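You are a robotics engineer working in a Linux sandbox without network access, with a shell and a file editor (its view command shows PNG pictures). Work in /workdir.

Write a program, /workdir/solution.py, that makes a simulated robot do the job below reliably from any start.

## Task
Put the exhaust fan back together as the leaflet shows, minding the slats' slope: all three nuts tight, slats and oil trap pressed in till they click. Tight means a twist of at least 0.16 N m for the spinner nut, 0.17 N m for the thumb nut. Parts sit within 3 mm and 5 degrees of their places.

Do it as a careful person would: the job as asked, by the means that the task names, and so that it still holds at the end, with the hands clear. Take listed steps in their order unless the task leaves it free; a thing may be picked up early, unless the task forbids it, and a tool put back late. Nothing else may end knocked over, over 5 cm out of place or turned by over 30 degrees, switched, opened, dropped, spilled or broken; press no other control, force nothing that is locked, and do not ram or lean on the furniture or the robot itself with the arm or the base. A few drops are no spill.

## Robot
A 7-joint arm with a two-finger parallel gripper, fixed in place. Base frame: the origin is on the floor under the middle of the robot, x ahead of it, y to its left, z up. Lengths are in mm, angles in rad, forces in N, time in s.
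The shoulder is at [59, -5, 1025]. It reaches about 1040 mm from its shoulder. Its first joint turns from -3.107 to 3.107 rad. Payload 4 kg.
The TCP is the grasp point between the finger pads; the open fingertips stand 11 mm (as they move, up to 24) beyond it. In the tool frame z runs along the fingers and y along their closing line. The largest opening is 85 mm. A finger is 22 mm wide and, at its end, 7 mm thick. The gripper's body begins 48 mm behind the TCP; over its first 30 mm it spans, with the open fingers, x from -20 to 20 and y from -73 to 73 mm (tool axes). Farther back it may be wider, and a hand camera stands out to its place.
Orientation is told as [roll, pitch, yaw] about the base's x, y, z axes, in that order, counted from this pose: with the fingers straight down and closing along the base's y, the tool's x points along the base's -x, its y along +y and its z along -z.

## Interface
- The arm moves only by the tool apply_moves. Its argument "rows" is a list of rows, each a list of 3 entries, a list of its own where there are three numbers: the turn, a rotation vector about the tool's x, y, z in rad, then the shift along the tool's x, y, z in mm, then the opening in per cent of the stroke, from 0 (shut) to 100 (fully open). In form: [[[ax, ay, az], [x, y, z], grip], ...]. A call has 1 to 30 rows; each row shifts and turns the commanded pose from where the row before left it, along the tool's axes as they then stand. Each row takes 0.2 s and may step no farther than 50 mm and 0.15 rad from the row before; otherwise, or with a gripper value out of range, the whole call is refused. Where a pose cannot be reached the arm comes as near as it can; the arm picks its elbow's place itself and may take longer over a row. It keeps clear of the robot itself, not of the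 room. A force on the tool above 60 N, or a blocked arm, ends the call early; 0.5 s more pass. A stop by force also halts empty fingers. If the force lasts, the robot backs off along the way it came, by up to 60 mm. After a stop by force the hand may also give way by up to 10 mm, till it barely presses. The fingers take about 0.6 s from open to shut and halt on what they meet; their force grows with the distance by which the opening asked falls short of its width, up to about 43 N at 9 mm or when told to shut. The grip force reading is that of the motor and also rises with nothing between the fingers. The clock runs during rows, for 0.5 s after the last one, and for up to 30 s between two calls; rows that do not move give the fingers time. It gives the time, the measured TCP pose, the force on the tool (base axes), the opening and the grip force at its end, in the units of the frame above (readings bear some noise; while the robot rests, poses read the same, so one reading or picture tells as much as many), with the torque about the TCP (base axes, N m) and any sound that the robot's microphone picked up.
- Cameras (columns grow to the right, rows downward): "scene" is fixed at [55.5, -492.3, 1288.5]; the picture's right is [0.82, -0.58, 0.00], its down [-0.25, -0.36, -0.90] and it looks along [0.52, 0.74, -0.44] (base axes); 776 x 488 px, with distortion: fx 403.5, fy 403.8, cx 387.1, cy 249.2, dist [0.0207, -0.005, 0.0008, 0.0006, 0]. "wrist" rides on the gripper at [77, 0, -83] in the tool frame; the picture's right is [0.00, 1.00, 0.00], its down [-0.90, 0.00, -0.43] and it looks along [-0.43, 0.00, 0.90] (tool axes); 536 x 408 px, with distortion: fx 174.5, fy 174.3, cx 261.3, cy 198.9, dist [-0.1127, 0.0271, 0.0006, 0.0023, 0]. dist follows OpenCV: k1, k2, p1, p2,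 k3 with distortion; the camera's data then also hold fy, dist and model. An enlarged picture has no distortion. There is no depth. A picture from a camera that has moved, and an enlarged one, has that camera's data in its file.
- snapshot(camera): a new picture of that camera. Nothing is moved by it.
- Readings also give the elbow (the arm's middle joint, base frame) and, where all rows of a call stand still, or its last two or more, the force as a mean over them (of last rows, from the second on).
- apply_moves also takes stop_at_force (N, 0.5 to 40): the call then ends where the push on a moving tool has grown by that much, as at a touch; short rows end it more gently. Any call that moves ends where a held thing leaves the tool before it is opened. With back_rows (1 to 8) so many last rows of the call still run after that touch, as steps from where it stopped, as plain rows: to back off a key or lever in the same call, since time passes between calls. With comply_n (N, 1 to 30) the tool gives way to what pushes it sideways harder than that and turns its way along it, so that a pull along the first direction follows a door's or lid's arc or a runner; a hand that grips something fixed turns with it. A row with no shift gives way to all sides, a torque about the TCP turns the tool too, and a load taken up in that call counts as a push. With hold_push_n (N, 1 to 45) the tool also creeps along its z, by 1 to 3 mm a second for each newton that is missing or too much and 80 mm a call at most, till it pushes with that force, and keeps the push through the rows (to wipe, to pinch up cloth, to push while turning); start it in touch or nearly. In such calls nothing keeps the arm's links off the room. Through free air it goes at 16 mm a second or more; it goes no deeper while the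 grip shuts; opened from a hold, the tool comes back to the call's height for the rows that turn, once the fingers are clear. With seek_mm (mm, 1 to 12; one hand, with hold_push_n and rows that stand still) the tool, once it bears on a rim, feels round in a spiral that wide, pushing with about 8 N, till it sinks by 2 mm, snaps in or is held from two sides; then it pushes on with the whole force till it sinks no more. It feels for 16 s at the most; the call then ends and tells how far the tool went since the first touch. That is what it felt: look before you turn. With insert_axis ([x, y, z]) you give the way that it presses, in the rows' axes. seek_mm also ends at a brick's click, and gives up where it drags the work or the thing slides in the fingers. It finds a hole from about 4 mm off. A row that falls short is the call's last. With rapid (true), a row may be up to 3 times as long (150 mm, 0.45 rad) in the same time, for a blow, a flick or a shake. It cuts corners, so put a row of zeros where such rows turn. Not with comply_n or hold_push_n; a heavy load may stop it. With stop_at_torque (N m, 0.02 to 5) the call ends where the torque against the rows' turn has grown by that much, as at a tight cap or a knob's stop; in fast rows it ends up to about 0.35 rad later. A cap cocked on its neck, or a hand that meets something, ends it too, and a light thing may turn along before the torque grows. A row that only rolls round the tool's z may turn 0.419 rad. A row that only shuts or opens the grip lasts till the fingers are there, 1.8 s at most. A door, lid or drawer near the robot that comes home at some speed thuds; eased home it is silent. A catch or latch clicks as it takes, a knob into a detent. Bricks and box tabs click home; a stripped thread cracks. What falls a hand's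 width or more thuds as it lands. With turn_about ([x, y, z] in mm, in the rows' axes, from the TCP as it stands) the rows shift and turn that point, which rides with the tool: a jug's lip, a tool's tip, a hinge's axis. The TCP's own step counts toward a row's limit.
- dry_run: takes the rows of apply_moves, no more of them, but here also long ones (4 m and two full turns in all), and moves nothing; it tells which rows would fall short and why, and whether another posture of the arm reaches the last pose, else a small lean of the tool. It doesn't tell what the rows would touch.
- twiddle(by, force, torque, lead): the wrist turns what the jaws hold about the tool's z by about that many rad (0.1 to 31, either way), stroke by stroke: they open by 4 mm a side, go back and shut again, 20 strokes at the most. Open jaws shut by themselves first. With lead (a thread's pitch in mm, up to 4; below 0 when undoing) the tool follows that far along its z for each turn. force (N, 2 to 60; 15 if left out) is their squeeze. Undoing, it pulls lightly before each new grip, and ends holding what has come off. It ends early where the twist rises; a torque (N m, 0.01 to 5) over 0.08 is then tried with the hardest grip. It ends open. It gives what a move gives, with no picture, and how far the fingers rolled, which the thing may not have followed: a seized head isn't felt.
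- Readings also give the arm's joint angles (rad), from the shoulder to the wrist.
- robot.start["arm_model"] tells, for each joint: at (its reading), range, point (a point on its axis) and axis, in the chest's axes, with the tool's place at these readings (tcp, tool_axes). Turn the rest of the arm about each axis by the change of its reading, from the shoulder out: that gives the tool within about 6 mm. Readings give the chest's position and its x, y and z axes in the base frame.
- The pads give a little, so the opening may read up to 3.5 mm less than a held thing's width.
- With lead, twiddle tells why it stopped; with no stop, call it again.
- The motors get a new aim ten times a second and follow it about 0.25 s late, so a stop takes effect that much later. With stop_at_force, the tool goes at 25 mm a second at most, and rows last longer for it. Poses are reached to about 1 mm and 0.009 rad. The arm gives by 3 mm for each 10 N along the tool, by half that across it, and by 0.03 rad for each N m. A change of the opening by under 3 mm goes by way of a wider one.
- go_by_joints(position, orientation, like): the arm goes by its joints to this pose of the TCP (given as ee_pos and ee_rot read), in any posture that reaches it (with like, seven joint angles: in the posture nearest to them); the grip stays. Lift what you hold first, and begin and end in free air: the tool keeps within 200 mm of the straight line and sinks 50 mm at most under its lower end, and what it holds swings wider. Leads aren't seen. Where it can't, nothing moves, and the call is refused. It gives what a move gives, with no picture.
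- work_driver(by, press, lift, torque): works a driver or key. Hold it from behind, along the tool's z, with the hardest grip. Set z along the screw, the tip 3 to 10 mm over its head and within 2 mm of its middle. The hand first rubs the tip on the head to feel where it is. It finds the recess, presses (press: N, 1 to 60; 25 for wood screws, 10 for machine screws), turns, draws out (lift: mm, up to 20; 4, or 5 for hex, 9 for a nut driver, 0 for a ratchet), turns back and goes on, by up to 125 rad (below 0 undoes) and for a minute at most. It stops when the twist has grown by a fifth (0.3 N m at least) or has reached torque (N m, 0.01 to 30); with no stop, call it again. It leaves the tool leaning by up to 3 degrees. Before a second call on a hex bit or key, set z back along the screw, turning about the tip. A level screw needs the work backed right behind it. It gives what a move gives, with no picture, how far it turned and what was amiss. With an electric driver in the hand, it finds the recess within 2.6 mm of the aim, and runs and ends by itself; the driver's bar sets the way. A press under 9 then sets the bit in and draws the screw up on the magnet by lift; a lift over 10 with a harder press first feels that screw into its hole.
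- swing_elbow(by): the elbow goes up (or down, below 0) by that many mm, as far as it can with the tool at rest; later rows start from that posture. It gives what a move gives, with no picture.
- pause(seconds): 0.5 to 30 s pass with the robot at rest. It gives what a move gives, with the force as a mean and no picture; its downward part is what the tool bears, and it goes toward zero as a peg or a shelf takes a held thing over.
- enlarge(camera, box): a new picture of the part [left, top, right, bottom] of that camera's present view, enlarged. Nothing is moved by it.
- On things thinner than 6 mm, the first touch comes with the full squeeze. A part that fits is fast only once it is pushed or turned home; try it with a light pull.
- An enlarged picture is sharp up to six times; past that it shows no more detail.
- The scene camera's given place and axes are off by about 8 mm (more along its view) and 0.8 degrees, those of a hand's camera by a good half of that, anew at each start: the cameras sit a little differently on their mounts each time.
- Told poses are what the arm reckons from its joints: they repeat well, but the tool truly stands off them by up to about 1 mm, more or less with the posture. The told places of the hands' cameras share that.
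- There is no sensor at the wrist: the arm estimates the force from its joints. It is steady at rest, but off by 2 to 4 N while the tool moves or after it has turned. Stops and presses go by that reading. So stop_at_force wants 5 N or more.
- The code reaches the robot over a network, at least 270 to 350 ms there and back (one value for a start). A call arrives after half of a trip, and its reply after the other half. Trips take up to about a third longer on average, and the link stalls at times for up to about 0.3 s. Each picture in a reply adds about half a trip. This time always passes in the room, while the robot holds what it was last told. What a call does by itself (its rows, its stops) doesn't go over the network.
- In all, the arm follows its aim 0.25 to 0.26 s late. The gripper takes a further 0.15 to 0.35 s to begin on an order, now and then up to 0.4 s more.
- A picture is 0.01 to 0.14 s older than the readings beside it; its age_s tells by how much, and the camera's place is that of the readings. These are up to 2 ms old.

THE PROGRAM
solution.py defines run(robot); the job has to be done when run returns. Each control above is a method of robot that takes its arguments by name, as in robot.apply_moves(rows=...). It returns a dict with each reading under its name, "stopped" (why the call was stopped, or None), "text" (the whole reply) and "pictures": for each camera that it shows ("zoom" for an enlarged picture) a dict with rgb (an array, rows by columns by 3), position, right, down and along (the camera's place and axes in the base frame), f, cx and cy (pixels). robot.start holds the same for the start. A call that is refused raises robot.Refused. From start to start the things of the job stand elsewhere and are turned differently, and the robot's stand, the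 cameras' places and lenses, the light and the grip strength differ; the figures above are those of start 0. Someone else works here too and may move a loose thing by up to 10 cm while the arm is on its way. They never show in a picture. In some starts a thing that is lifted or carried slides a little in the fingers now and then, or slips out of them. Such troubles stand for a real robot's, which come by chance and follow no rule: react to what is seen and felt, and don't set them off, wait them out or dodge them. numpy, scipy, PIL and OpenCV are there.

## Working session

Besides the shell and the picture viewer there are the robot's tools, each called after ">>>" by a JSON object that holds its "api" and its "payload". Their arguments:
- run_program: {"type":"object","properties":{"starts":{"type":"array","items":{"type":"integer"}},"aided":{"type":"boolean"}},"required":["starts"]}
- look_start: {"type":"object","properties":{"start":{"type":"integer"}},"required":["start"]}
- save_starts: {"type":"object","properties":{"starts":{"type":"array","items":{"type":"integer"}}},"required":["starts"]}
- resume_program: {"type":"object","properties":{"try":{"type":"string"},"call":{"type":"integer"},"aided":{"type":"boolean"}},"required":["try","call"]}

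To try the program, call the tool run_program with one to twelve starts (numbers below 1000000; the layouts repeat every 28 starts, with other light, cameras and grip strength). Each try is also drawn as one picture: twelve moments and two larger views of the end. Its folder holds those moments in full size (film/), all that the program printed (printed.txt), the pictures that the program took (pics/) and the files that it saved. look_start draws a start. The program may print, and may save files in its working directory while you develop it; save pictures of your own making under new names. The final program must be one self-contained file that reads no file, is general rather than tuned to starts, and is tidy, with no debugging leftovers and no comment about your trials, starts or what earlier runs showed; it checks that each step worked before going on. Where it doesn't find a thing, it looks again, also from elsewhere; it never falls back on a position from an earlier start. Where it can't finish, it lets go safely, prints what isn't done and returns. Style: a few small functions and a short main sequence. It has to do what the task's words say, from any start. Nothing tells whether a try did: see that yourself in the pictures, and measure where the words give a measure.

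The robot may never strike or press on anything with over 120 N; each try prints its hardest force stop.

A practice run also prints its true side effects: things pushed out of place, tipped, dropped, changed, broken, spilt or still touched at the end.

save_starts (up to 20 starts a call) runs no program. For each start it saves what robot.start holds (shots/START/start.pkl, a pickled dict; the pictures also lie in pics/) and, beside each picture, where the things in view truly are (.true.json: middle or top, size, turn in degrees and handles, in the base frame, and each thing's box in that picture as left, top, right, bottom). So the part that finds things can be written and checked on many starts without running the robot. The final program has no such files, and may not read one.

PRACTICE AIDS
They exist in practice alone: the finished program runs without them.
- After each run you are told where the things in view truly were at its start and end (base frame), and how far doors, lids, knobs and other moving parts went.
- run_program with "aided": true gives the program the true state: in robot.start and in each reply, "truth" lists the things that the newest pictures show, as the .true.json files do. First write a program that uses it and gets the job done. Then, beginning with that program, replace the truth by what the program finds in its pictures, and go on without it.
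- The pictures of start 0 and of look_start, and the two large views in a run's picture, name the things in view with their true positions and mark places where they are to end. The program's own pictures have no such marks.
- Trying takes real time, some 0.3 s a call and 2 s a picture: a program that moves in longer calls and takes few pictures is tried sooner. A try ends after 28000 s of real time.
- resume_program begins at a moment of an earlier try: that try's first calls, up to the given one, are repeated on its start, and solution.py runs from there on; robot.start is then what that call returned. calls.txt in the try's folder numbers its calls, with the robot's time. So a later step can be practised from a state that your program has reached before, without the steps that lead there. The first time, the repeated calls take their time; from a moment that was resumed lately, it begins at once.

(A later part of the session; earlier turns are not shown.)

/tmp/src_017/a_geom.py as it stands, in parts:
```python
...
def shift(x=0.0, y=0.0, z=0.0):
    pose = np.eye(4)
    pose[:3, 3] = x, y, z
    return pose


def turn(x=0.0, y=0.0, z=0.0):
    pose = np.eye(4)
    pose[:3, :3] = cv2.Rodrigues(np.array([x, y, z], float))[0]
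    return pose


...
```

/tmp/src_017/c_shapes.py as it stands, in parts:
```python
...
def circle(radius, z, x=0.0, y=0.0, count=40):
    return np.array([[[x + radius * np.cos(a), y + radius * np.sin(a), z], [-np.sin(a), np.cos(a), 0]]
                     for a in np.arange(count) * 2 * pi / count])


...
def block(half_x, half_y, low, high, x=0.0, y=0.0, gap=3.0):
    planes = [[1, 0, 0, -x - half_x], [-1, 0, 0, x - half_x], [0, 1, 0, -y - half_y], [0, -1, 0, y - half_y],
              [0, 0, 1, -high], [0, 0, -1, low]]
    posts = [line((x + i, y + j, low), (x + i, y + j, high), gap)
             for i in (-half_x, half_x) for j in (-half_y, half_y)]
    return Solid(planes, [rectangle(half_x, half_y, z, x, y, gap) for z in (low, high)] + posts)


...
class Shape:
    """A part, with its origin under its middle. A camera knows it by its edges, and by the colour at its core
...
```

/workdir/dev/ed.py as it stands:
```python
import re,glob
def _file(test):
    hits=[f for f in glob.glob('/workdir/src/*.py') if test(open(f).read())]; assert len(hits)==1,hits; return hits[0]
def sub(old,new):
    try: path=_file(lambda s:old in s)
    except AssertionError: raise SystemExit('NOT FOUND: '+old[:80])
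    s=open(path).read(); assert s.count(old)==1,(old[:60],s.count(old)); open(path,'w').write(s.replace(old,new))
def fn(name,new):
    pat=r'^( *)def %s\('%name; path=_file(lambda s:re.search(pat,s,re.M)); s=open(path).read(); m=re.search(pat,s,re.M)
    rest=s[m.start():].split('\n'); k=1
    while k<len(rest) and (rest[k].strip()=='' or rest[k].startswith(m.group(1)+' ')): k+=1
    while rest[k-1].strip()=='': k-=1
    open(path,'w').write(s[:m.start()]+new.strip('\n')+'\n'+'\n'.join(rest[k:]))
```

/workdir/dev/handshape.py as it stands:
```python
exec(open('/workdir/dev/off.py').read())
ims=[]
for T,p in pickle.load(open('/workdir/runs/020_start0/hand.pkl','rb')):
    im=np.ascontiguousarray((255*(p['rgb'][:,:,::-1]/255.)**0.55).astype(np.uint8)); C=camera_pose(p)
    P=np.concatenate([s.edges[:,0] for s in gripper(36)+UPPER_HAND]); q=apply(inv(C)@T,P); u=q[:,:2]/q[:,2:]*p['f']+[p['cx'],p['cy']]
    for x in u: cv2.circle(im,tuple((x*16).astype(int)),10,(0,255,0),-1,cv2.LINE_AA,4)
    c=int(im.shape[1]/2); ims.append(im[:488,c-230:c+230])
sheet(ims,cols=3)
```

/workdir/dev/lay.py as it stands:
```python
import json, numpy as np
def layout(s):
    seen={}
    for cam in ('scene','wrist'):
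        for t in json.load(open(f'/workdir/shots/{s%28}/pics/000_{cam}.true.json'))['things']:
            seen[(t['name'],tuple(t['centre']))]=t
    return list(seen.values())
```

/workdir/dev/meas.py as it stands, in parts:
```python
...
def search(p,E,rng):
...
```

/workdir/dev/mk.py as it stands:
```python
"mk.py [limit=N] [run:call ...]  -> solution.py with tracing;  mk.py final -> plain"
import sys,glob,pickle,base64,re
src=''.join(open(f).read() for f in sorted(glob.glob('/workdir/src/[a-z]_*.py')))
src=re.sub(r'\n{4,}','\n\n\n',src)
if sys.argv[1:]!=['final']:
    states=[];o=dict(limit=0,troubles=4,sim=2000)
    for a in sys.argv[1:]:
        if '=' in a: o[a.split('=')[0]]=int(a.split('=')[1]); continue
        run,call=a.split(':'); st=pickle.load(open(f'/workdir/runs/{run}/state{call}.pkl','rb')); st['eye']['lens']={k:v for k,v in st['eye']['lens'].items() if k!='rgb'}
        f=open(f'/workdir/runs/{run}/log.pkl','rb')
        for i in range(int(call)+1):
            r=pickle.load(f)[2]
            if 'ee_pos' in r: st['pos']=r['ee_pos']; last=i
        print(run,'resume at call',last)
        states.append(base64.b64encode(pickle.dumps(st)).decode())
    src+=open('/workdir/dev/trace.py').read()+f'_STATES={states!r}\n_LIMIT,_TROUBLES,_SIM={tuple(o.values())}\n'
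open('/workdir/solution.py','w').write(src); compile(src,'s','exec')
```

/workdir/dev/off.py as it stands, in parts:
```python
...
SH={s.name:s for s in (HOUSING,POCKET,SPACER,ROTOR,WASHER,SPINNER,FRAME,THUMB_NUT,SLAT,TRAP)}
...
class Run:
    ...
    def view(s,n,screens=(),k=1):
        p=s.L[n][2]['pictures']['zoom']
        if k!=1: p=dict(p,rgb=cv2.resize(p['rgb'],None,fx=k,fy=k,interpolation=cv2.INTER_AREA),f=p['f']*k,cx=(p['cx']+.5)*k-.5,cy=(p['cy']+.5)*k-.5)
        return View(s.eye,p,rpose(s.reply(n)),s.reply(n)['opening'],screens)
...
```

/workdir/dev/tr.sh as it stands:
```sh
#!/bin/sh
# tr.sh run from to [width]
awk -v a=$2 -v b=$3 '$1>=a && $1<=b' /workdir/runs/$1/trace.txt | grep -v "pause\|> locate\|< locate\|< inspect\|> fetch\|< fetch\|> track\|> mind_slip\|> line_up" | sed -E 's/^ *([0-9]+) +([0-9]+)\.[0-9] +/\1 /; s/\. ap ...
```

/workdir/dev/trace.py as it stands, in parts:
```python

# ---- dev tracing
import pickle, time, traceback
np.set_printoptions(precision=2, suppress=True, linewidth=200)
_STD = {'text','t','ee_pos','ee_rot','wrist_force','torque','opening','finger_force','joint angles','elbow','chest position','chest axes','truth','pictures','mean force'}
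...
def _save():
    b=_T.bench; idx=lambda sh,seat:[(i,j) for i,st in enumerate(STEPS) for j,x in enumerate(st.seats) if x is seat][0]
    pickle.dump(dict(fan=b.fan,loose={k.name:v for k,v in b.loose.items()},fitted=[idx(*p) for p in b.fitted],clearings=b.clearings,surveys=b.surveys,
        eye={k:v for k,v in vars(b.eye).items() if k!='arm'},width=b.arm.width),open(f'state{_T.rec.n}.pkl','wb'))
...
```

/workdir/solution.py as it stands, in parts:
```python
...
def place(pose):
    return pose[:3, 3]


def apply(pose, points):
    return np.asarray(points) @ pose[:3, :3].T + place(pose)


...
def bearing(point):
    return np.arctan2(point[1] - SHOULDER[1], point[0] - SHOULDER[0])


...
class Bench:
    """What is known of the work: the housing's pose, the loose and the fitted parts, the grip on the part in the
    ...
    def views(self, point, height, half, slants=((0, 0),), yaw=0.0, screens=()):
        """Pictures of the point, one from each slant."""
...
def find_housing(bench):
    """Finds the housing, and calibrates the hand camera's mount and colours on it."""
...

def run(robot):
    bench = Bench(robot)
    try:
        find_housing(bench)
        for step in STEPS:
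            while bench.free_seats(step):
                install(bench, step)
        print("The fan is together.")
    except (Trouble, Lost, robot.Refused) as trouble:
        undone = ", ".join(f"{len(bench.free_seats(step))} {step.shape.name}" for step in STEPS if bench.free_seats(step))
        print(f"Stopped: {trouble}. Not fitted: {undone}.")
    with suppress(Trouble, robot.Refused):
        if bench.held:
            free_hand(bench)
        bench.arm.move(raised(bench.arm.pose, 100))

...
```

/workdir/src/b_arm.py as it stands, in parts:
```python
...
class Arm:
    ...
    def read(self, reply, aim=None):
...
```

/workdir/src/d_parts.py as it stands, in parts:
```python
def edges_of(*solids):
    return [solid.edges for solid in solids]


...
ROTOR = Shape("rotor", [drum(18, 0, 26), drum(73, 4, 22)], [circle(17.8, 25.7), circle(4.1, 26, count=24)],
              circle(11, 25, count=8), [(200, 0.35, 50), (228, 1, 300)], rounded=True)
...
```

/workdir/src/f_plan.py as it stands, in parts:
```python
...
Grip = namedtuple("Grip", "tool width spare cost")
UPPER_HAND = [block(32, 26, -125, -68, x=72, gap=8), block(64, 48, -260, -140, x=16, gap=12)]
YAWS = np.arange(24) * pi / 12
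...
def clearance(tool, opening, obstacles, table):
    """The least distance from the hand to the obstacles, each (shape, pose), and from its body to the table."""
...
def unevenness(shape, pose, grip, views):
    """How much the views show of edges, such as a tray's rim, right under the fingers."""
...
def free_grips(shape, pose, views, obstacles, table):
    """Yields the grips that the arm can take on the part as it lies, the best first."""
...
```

View /workdir/view/a.png

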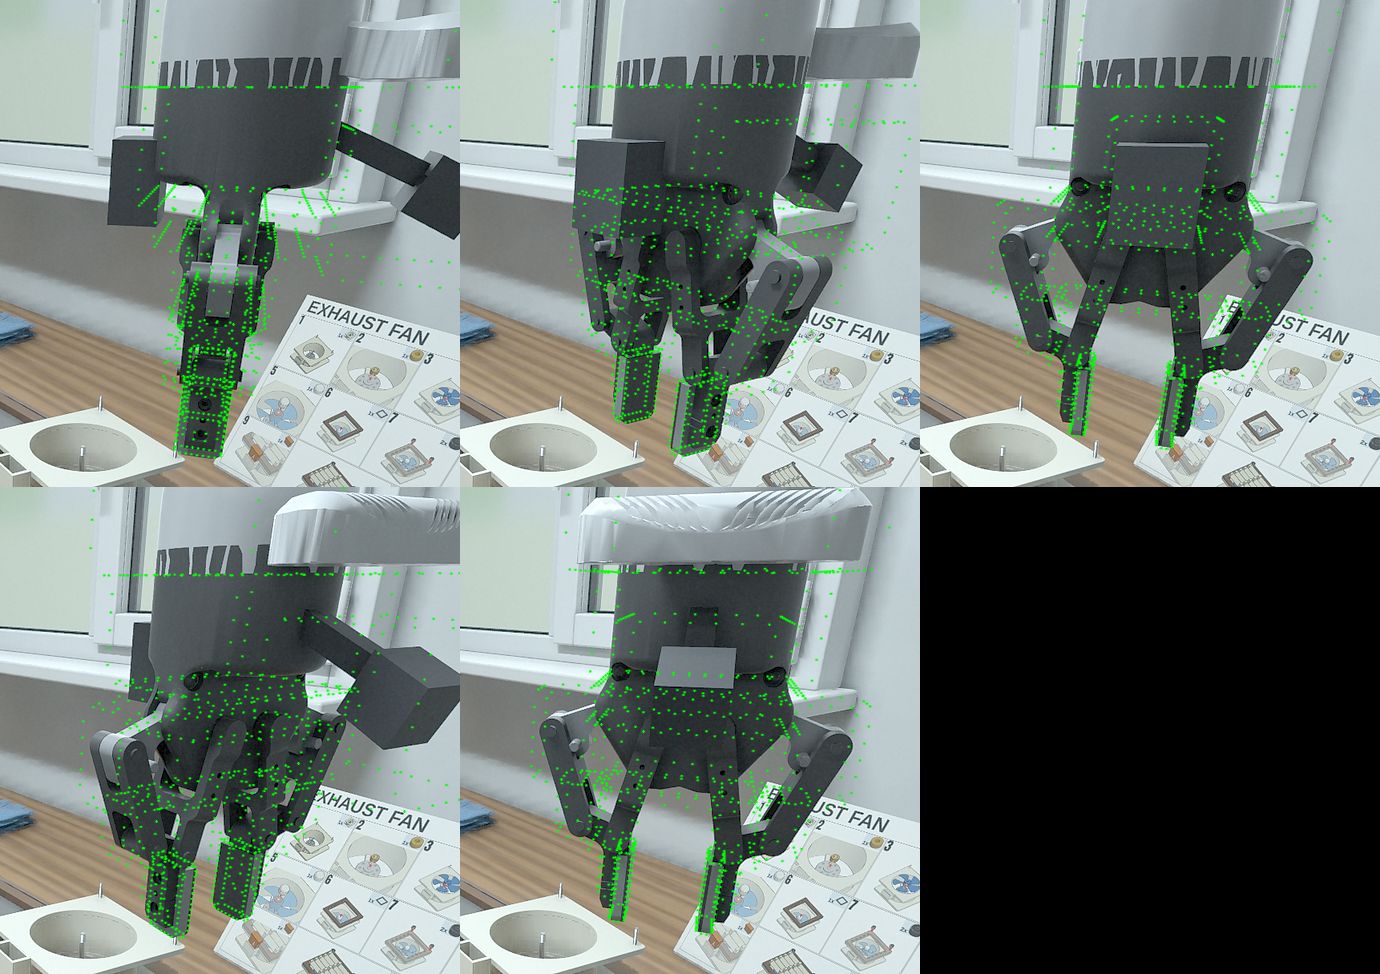

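```bash
cd /workdir && python3 - <<'E'
exec(open('dev/ed.py').read())
sub("UPPER_HAND = [block(32, 26, -125, -68, x=72, gap=8), block(64, 48, -260, -140, x=16, gap=12)]",
"UPPER_HAND = [block(33, 16, -125, -74, x=70, gap=6), block(12, 18, -120, -81, x=-46, gap=6),\n              block(64, 48, -260, -140, x=18, gap=12)]")
E
sed -i 's/gripper(36)+UPPER_HAND/UPPER_HAND/; s/c-230:c+230/c-200:c+300/; s/,10,(0,255,0)/,22,(0,255,0)/' dev/handshape.py && python3 dev/handshape.py
```

```text
(no output)
```

View /workdir/view/a.png

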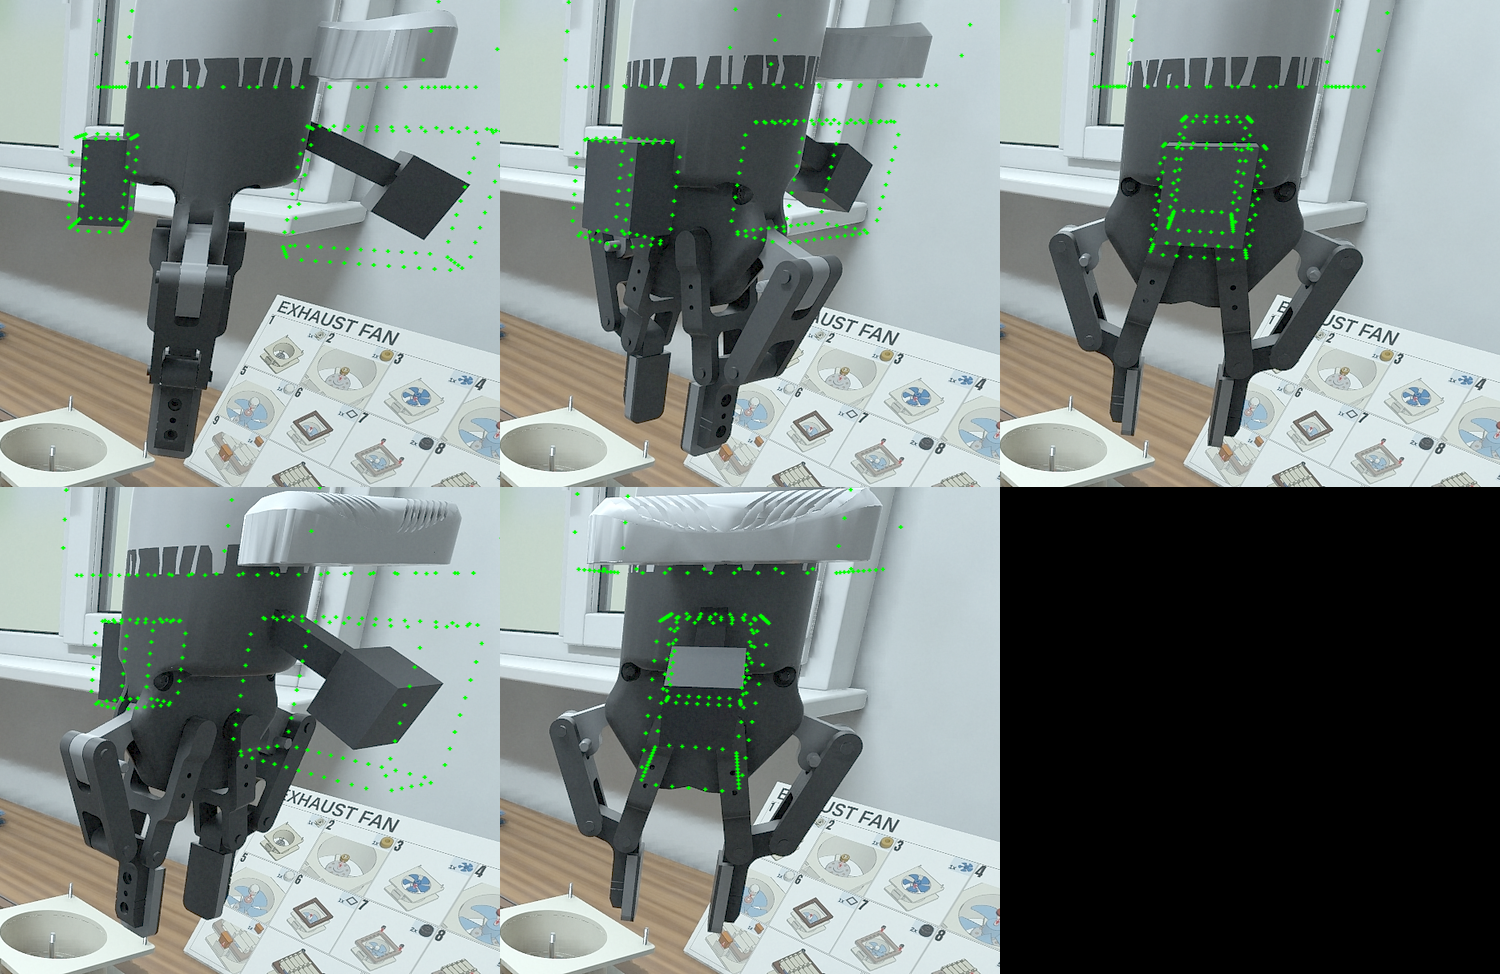

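```bash
cd /workdir && cat > /tmp/a.py <<'E'
exec(open('/workdir/dev/off.py').read())
for s in range(0,28,2):
    print(s,[(t['name'],t['centre'],t['size'],t['yaw']) for t in layout(s) if 'tray' in t['name']])
print(sorted({t['name'] for s in range(28) for t in layout(s)}))
E
python3 /tmp/a.py; sh dev/tr.sh 019_start14 168 186 130
```

```text
0 []
2 [('rotor tray', [605.0, -10.0, 745.0], [260.0, 360.0, 11.0], -90.0)]
4 [('rotor tray', [595.0, -119.0, 745.0], [260.0, 360.0, 11.0], -91.0)]
6 [('rotor tray', [605.0, -110.0, 745.0], [260.0, 360.0, 11.0], -90.0)]
8 [('rotor tray', [605.0, -160.0, 745.0], [260.0, 360.0, 11.0], -90.0)]
10 [('rotor tray', [555.0, -60.0, 745.0], [260.0, 360.0, 11.0], -90.0)]
12 [('frame tray', [645.0, 390.0, 746.0], [260.0, 340.0, 12.0], -90.0)]
14 [('rotor tray', [705.0, -210.0, 745.0], [260.0, 360.0, 11.0], -90.0)]
16 [('rotor tray', [655.0, -110.0, 745.0], [260.0, 360.0, 11.0], -90.0)]
18 [('rotor tray', [655.0, -160.0, 745.0], [260.0, 360.0, 11.0], -90.0)]
20 []
22 [('rotor tray', [605.0, -160.0, 745.0], [260.0, 360.0, 11.0], -90.0)]
24 [('frame tray', [545.0, 390.0, 746.0], [260.0, 340.0, 12.0], -90.0)]
26 [('rotor tray', [605.0, -110.0, 745.0], [260.0, 360.0, 11.0], -90.0)]
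['fan housing', 'fan leaflet', 'fan rotor', 'fibre washer', 'frame tray', 'louvre frame', 'louvre slat', 'oil trap', 'rotor tray', 'shaft spacer', 'spinner nut', 'thumb nut']
168 < identify [[0.86 <844.57 -359.86 741.13 y-4.0 l0.0>]] 
168 truth [([845.0 -361.0 750.0] 159.0 0)]
168 < fitting_grip [Grip(w31 lean0.50) <0.00 0.00 73.70 y0.0 l0.0>] 
168 > pick spinner nut <844.57 -359.86 741.13 y-4.0 l0.0> Grip(w31 lean0.50)
169 . 12 [819.4 -359.5 805.4] F [-0.34 -0.18 0.37] Tz 0.06 op 42.8 
170 ~ spinner nut [v170] 0.87 [ 0.52 -0.26 -0.3 ] [ 0. 0. -0.]
170 ~ spinner nut [v166 v168 v170] 0.83 [ 0.13 -0.04 -0.17] [-0. 0. -0.]
171 . 9 {_force: 20} [832.7 -359.1 779.6] F [-1.49 1.44 -1.22] Tz -0.12 op 42.8 
172 . 8 {_force: 15} [838.1 -358.3 769.1] F [0.38 0.61 0.16] Tz 0.12 op 43.2 
173 . 3 [838.5 -359.5 770.9] F [0.39 -0.06 2.82] Tz 0.07 op 32.4 
174 ~ spinner nut [v174] 0.63 [1.25 1.32 0.01] [ 0. -0.02 0. ]
175 . 6 [836.9 -357.8 791.0] F [-0.6 -0.45 -5.08] Tz 0.2 op 32.4 
175 > insert spinner nut <0.00 0.00 73.70 y0.0 l0.0>
176 . 25 [727.4 73.5 876.0] F [0.9 -1.21 -0.14] Tz 0.09 op 30.0 
177 ~ spinner nut [v177] 0.23 [0.13 0.09 0. ] [-0. -0. -0.]
177 ~ spinner nut [v177] 0.80 [ 1.51 -0.12 2.05] [-0. -0. -0.]
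177 ~ spinner nut [v177] 0.81 [ 1.34 -0.11 -0.72] [-0. -0. -0.]
177 ~ spinner nut [v177] 0.81 [ 1.17 -0.09 -3.48] [-0. -0. -0.]
177 ~ spinner nut [v177] 0.80 [ 1.51 -0.12 2.05] [-0. -0. -0.]
177 ~ spinner nut [v177] 0.80 [ 1.51 -0.12 2.05] [-0. -0. -0.]
178 ~ housing [v178] 0.97 [-0.01 -0.34 -0.02] [-0. 0. 0.]
179 . 7 [723.2 73.5 858.8] F [0.34 -1.2 0.89] Tz 0.11 op 30.0 
179 < line_up <723.00 73.78 845.59 y9.0 l28.7> 
179 truth [([719.0 72.0 795.0] -81.0 0) ([737.0 74.0 854.0] 164.0 12)]
180 . 10 {_force: 10} [724.1 73.9 856.3] F [-0.94 -1.38 8.59] Tz 0.07 op 30.0 
181 . 5 {push_n: 8 eek_mm: 3} [723.6 73.5 855.9] F [-0.2 -0.04 7.3] Tz -0.19 op 30.0 [the tool went since the first touch: [-0.5 -
181 > lift_off <<run_path>.Arm object at 0x7faea78be510> <723.60 73.50 865.59 y7.7 l29.6>
182 . 3 [723.6 73.6 855.9] F [0.23 -4.06 5.86] Tz -0.03 op 29.6 
183 . 9 {_force: 8} [721.8 78.5 859.1] F [0.27 -0.96 -0.11] Tz 0.02 op 29.6 
183 < lift_off True 
184 . 9 [721.7 78.4 862.8] F [0.45 -0.62 0.36] Tz 0.12 op 29.6 
185 . 3 [723.1 74.3 870.3] F [0.21 0.27 -0.06] Tz -0.04 op 29.6 
186 ~ spinner nut [v186] 0.80 [-0.86 -0.25 -0. ] [-0. 0.01 0. ]
186 ~ spinner nut [v186] 0.81 [-0.39 0.04 0.41] [-0. -0. -0.]
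186 ~ spinner nut [v186] 0.81 [-0.64 0.05 -2.18] [-0. -0. -0.]
186 ~ spinner nut [v186] 0.81 [-0.87 0.06 -4.81] [-0. -0. -0.]
186 ~ spinner nut [v186] 0.81 [-0.39 0.04 0.41] [-0. -0. -0.]
186 ~ spinner nut [v186] 0.81 [-0.39 0.04 0.41] [-0. -0. -0.]
```

```bash
cd /workdir && cat > dev/t_rim.py <<'E'
exec(open('/workdir/dev/off.py').read())
def tray(t):
    hx,hy=t['size'][0]/2,t['size'][1]/2
    sol=[block(1.5,hy,0,11.5,x=s*(hx-1.5)) for s in(-1,1)]+[block(hx,1.5,0,11.5,y=s*(hy-1.5)) for s in(-1,1)]
    return Shape('tray',sol,edges_of(*sol),circle(5,0),None),shift(*t['centre'][:2],740)@turn(z=np.radians(t['yaw']))
for run in sys.argv[1:]:
    R=Run(run); trays={}
    for f in R.F:
        if f[1][-1]=='pick' and len(f[5])==3:
            sh=SH[f[2]]; n=f[5][0][0]
            for k in range(n+1):
                for t in R.L[k][2].get('truth',[]):
                    if 'tray' in t['name']: trays[t['name']]=t
            if not sh.rounded or sh is ROTOR: continue
            P=f[3]; ob=[tray(t) for t in trays.values()]; V=[R.view(k) for k,_ in f[5][:2]]
            good=[];bad=[]
            for g in free_grips(sh,P,[],[],740)[:60]:
                (bad if clearance(P@g.tool,g.width+g.spare,ob,700)<0 else good).append(unevenness(sh,P,g,V))
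            if bad or min(good)>0.03: print(run,n,sh.name,'tilt %.0f'%np.degrees(np.arccos(min(1,P[2,2]))),'good',len(good),np.percentile(good,[0,50,100]) if good else '','bad',len(bad),np.percentile(bad,[0,25,50]) if bad else '',flush=True)
E
python3 dev/t_rim.py $(cd runs; ls -d 018_* 019_*)
```

```text
018_start0 117 washer tilt 19 good 32 [0.11 0.17 0.25] bad 0 
018_start0 149 washer tilt 0 good 11 [0.04 0.09 0.15] bad 49 [0.08 0.14 0.17]
018_start0 177 spinner nut tilt 0 good 60 [0.05 0.1  0.12] bad 0 
018_start1 93 washer tilt 0 good 37 [0.   0.04 0.12] bad 23 [0.05 0.08 0.09]
018_start1 123 spinner nut tilt 0 good 9 [0.08 0.1  0.11] bad 23 [0.11 0.27 0.37]
018_start1 242 thumb nut tilt 0 good 50 [0.05 0.14 0.34] bad 10 [0.21 0.24 0.28]
018_start10 92 washer tilt 0 good 44 [0.   0.05 0.1 ] bad 16 [0.08 0.09 0.1 ]
018_start10 159 spinner nut tilt 0 good 60 [0.07 0.11 0.14] bad 0 
018_start10 281 thumb nut tilt 0 good 9 [0.1  0.3  0.32] bad 51 [0.12 0.28 0.32]
018_start10 392 thumb nut tilt 0 good 60 [0.06 0.12 0.15] bad 0 
018_start13 38 spacer tilt 0 good 8 [0.05 0.08 0.12] bad 52 [0.09 0.14 0.15]
018_start13 160 spinner nut tilt 0 good 57 [0.06 0.09 0.12] bad 0 
018_start13 281 thumb nut tilt 0 good 60 [0.05 0.07 0.09] bad 0 
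018_start13 395 thumb nut tilt 0 good 60 [0.03 0.06 0.08] bad 0 
018_start15 144 washer tilt 0 good 59 [0.01 0.01 0.06] bad 1 [0.06 0.06 0.06]
018_start15 172 spinner nut tilt 0 good 60 [0.06 0.09 0.12] bad 0 
018_start15 298 thumb nut tilt 0 good 60 [0.04 0.09 0.15] bad 0 
018_start15 440 thumb nut tilt 0 good 60 [0.06 0.08 0.1 ] bad 0 
018_start2 124 spinner nut tilt 0 good 17 [0.07 0.1  0.16] bad 43 [0.12 0.24 0.35]
018_start2 252 thumb nut tilt 0 good 60 [0.05 0.08 0.11] bad 0 
018_start2 363 thumb nut tilt 0 good 60 [0.06 0.1  0.13] bad 0 
018_start3 123 spinner nut tilt 0 good 36 [0.06 0.07 0.1 ] bad 0 
018_start3 242 thumb nut tilt 0 good 60 [0.04 0.14 0.17] bad 0 
018_start3 441 thumb nut tilt 0 good 60 [0.06 0.07 0.09] bad 0 
018_start4 37 spacer tilt 0 good 14 [0.02 0.02 0.03] bad 24 [0.03 0.1  0.19]
018_start4 124 spinner nut tilt 0 good 60 [0.06 0.1  0.13] bad 0 
018_start4 246 thumb nut tilt 0 good 60 [0.05 0.09 0.15] bad 0 
018_start4 437 thumb nut tilt 0 good 11 [0.09 0.11 0.14] bad 49 [0.13 0.21 0.28]
018_start8 123 spinner nut tilt 0 good 60 [0.06 0.09 0.13] bad 0 
018_start8 277 thumb nut tilt 0 good 60 [0.04 0.07 0.1 ] bad 0 
018_start8 413 thumb nut tilt 0 good 60 [0.05 0.08 0.09] bad 0 
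018_start9 129 spinner nut tilt 0 good 60 [0.06 0.11 0.18] bad 0 
018_start9 246 thumb nut tilt 0 good 58 [0.09 0.14 0.25] bad 0 
018_start9 370 thumb nut tilt 0 good 60 [0.06 0.1  0.13] bad 0 
019_start10 94 washer tilt 0 good 45 [0.   0.05 0.12] bad 15 [0.07 0.08 0.1 ]
019_start10 123 spinner nut tilt 0 good 60 [0.05 0.1  0.13] bad 0 
019_start10 219 thumb nut tilt 0 good 60 [0.06 0.1  0.13] bad 0 
019_start10 298 thumb nut tilt 0 good 8 [0.1  0.23 0.34] bad 52 [0.13 0.28 0.33]
019_start14 37 spacer tilt 0 good 16 [0.   0.01 0.04] bad 44 [0.03 0.09 0.14]
019_start14 94 washer tilt 0 good 11 [0.01 0.02 0.17] bad 49 [0.01 0.11 0.15]
019_start14 122 spinner nut tilt 0 good 2 [0.12 0.12 0.12] bad 24 [0.12 0.27 0.38]
019_start14 136 spinner nut tilt 0 good 0  bad 26 [0.12 0.22 0.36]
019_start14 146 spinner nut tilt 0 good 1 [0.11 0.11 0.11] bad 25 [0.11 0.23 0.37]
019_start14 156 spinner nut tilt 0 good 2 [0.12 0.12 0.12] bad 24 [0.14 0.24 0.37]
019_start14 166 spinner nut tilt 0 good 0  bad 25 [0.13 0.24 0.37]
019_start14 218 spinner nut tilt 0 good 25 [0.07 0.1  0.13] bad 0 
019_start14 328 thumb nut tilt 0 good 60 [0.04 0.05 0.07] bad 0 
019_start14 484 thumb nut tilt 0 good 60 [0.06 0.08 0.1 ] bad 0 
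019_start16 95 washer tilt 0 good 11 [0.01 0.19 0.21] bad 49 [0.02 0.15 0.19]
019_start16 173 spinner nut tilt 0 good 60 [0.09 0.16 0.44] bad 0 
019_start17 50 spacer tilt 0 good 60 [0.03 0.13 0.18] bad 0 
019_start17 137 spinner nut tilt 0 good 16 [0.2  0.34 0.43] bad 44 [0.29 0.36 0.39]
019_start17 247 thumb nut tilt 0 good 60 [0.07 0.1  0.12] bad 0 
019_start17 331 thumb nut tilt 0 good 60 [0.06 0.08 0.11] bad 0 
019_start19 38 spacer tilt 0 good 8 [0.   0.01 0.07] bad 52 [0.04 0.13 0.19]
019_start19 121 spinner nut tilt 0 good 21 [0.08 0.09 0.12] bad 0 
019_start19 226 thumb nut tilt 0 good 60 [0.04 0.06 0.07] bad 0 
019_start19 370 thumb nut tilt 0 good 4 [0.11 0.13 0.15] bad 0 
019_start20 38 spacer tilt 0 good 48 [0.   0.01 0.1 ] bad 12 [0.02 0.05 0.06]
019_start20 124 spinner nut tilt 0 good 19 [0.16 0.3  0.41] bad 18 [0.25 0.31 0.37]
019_start20 222 thumb nut tilt 0 good 60 [0.05 0.08 0.09] bad 0 
019_start20 368 thumb nut tilt 0 good 60 [0.04 0.07 0.08] bad 0 
019_start20 383 thumb nut tilt 0 good 60 [0.09 0.13 0.17] bad 0 
019_start21 92 washer tilt 23 good 30 [0.13 0.18 0.29] bad 0 
019_start21 122 spinner nut tilt 0 good 60 [0.05 0.08 0.12] bad 0 
019_start21 229 thumb nut tilt 0 good 60 [0.04 0.13 0.18] bad 0 
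019_start21 306 thumb nut tilt 0 good 60 [0.03 0.13 0.2 ] bad 0 
019_start21 326 thumb nut tilt 0 good 60 [0.03 0.13 0.21] bad 0 
019_start21 336 thumb nut tilt 0 good 60 [0.03 0.13 0.21] bad 0 
019_start21 346 thumb nut tilt 0 good 60 [0.03 0.13 0.21] bad 0 
019_start21 356 thumb nut tilt 0 good 60 [0.03 0.13 0.21] bad 0 
019_start22 93 washer tilt 0 good 26 [0.   0.02 0.08] bad 34 [0.05 0.13 0.18]
019_start22 121 spinner nut tilt 0 good 60 [0.06 0.11 0.16] bad 0 
019_start22 228 thumb nut tilt 0 good 60 [0.03 0.07 0.11] bad 0 
019_start22 308 thumb nut tilt 0 good 25 [0.07 0.09 0.21] bad 35 [0.18 0.29 0.38]
019_start5 92 washer tilt 16 good 34 [0.08 0.17 0.25] bad 0 
019_start5 120 spinner nut tilt 0 good 50 [0.14 0.33 0.47] bad 8 [0.4  0.4  0.41]
019_start5 246 thumb nut tilt 0 good 35 [0.06 0.11 0.16] bad 0 
019_start6 36 spacer tilt 0 good 60 [0.03 0.07 0.13] bad 0 
019_start6 122 spinner nut tilt 0 good 26 [0.29 0.37 0.52] bad 34 [0.34 0.35 0.37]
019_start6 230 thumb nut tilt 0 good 60 [0.05 0.08 0.11] bad 0 
019_start6 338 thumb nut tilt 0 good 7 [0.07 0.1  0.16] bad 53 [0.11 0.25 0.33]
019_start7 131 spinner nut tilt 0 good 60 [0.08 0.19 0.42] bad 0 
```

```bash
cd /workdir && python3 dev/mk.py && python3 - <<'E'
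s=open('solution.py').read()
s=s.replace("\n\n# ---- dev tracing",'''
def run(robot):
    bench = Bench(robot)
    find_housing(bench)
    _save()
    middle = shift(*place(bench.fan)) @ turn(z=bearing(place(bench.fan)))
    for y in (-270, 270):
        bench.views(apply(middle, [-20, y, 0]), 450, 330, [(0, -0.2), (0, 0.2)])

# ---- dev tracing''')
open('solution.py','w').write(s)
E
cat > /tmp/a.py <<'E'
import re,glob
for f in sorted(glob.glob('/workdir/runs/019_*/trace.txt')):
    L=open(f).read().split('\n'); out=[]
    for i,l in enumerate(L):
        if '> start_thread' in l:
            j=max(k for k in range(i) if '< line_up' in L[k]); z0=float(L[j].split('<')[2].split()[2]); lean=L[j].split(' l')[-1].split('>')[0]
            m=re.search(r'([\d.]+)\] F \[[^,]*,[^,]*, ([-\d.]+)\]',L[i-1]); out.append(f'{float(m[1])-z0:5.1f} F{float(m[2]):5.1f} l{lean:>4} n{i-j-2}')
    print(f.split('/')[-2][4:],' | '.join(out))
E
python3 /tmp/a.py
```

```text
start10   8.5 F  7.9 l 0.4 n1 |   7.0 F  4.3 l 0.3 n1 |   7.6 F  5.2 l 5.9 n1
start12 
start14   8.7 F  5.5 l28.6 n1 |   7.1 F  3.5 l17.1 n1 |   6.9 F  1.9 l11.4 n1
start16   3.6 F -1.6 l11.7 n1
start17   7.4 F  5.0 l11.6 n1 |   6.4 F  3.1 l 0.4 n1 |   6.9 F  3.8 l 0.2 n1
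start19   8.0 F  8.0 l28.6 n2 |   7.5 F  4.9 l17.3 n1 |   6.0 F  4.2 l51.7 n1
start20   8.1 F  6.0 l28.6 n1 |   6.9 F  3.8 l11.6 n1 |   7.2 F  6.8 l23.1 n2
start21   8.1 F  5.9 l11.4 n1 |   6.7 F  5.7 l 0.2 n1
start22   7.3 F  5.2 l 5.6 n1 |   6.4 F  3.5 l 5.8 n1 |   7.0 F  2.4 l 0.2 n1
start5   8.5 F  7.4 l11.2 n1 |   7.2 F  5.2 l22.8 n1 |   7.2 F  6.3 l11.6 n1
start6   4.4 F -1.1 l 5.8 n1 |   6.9 F  4.8 l 5.8 n1 |   6.6 F  6.2 l 0.0 n1
start7   5.2 F  0.5 l 0.2 n1
```

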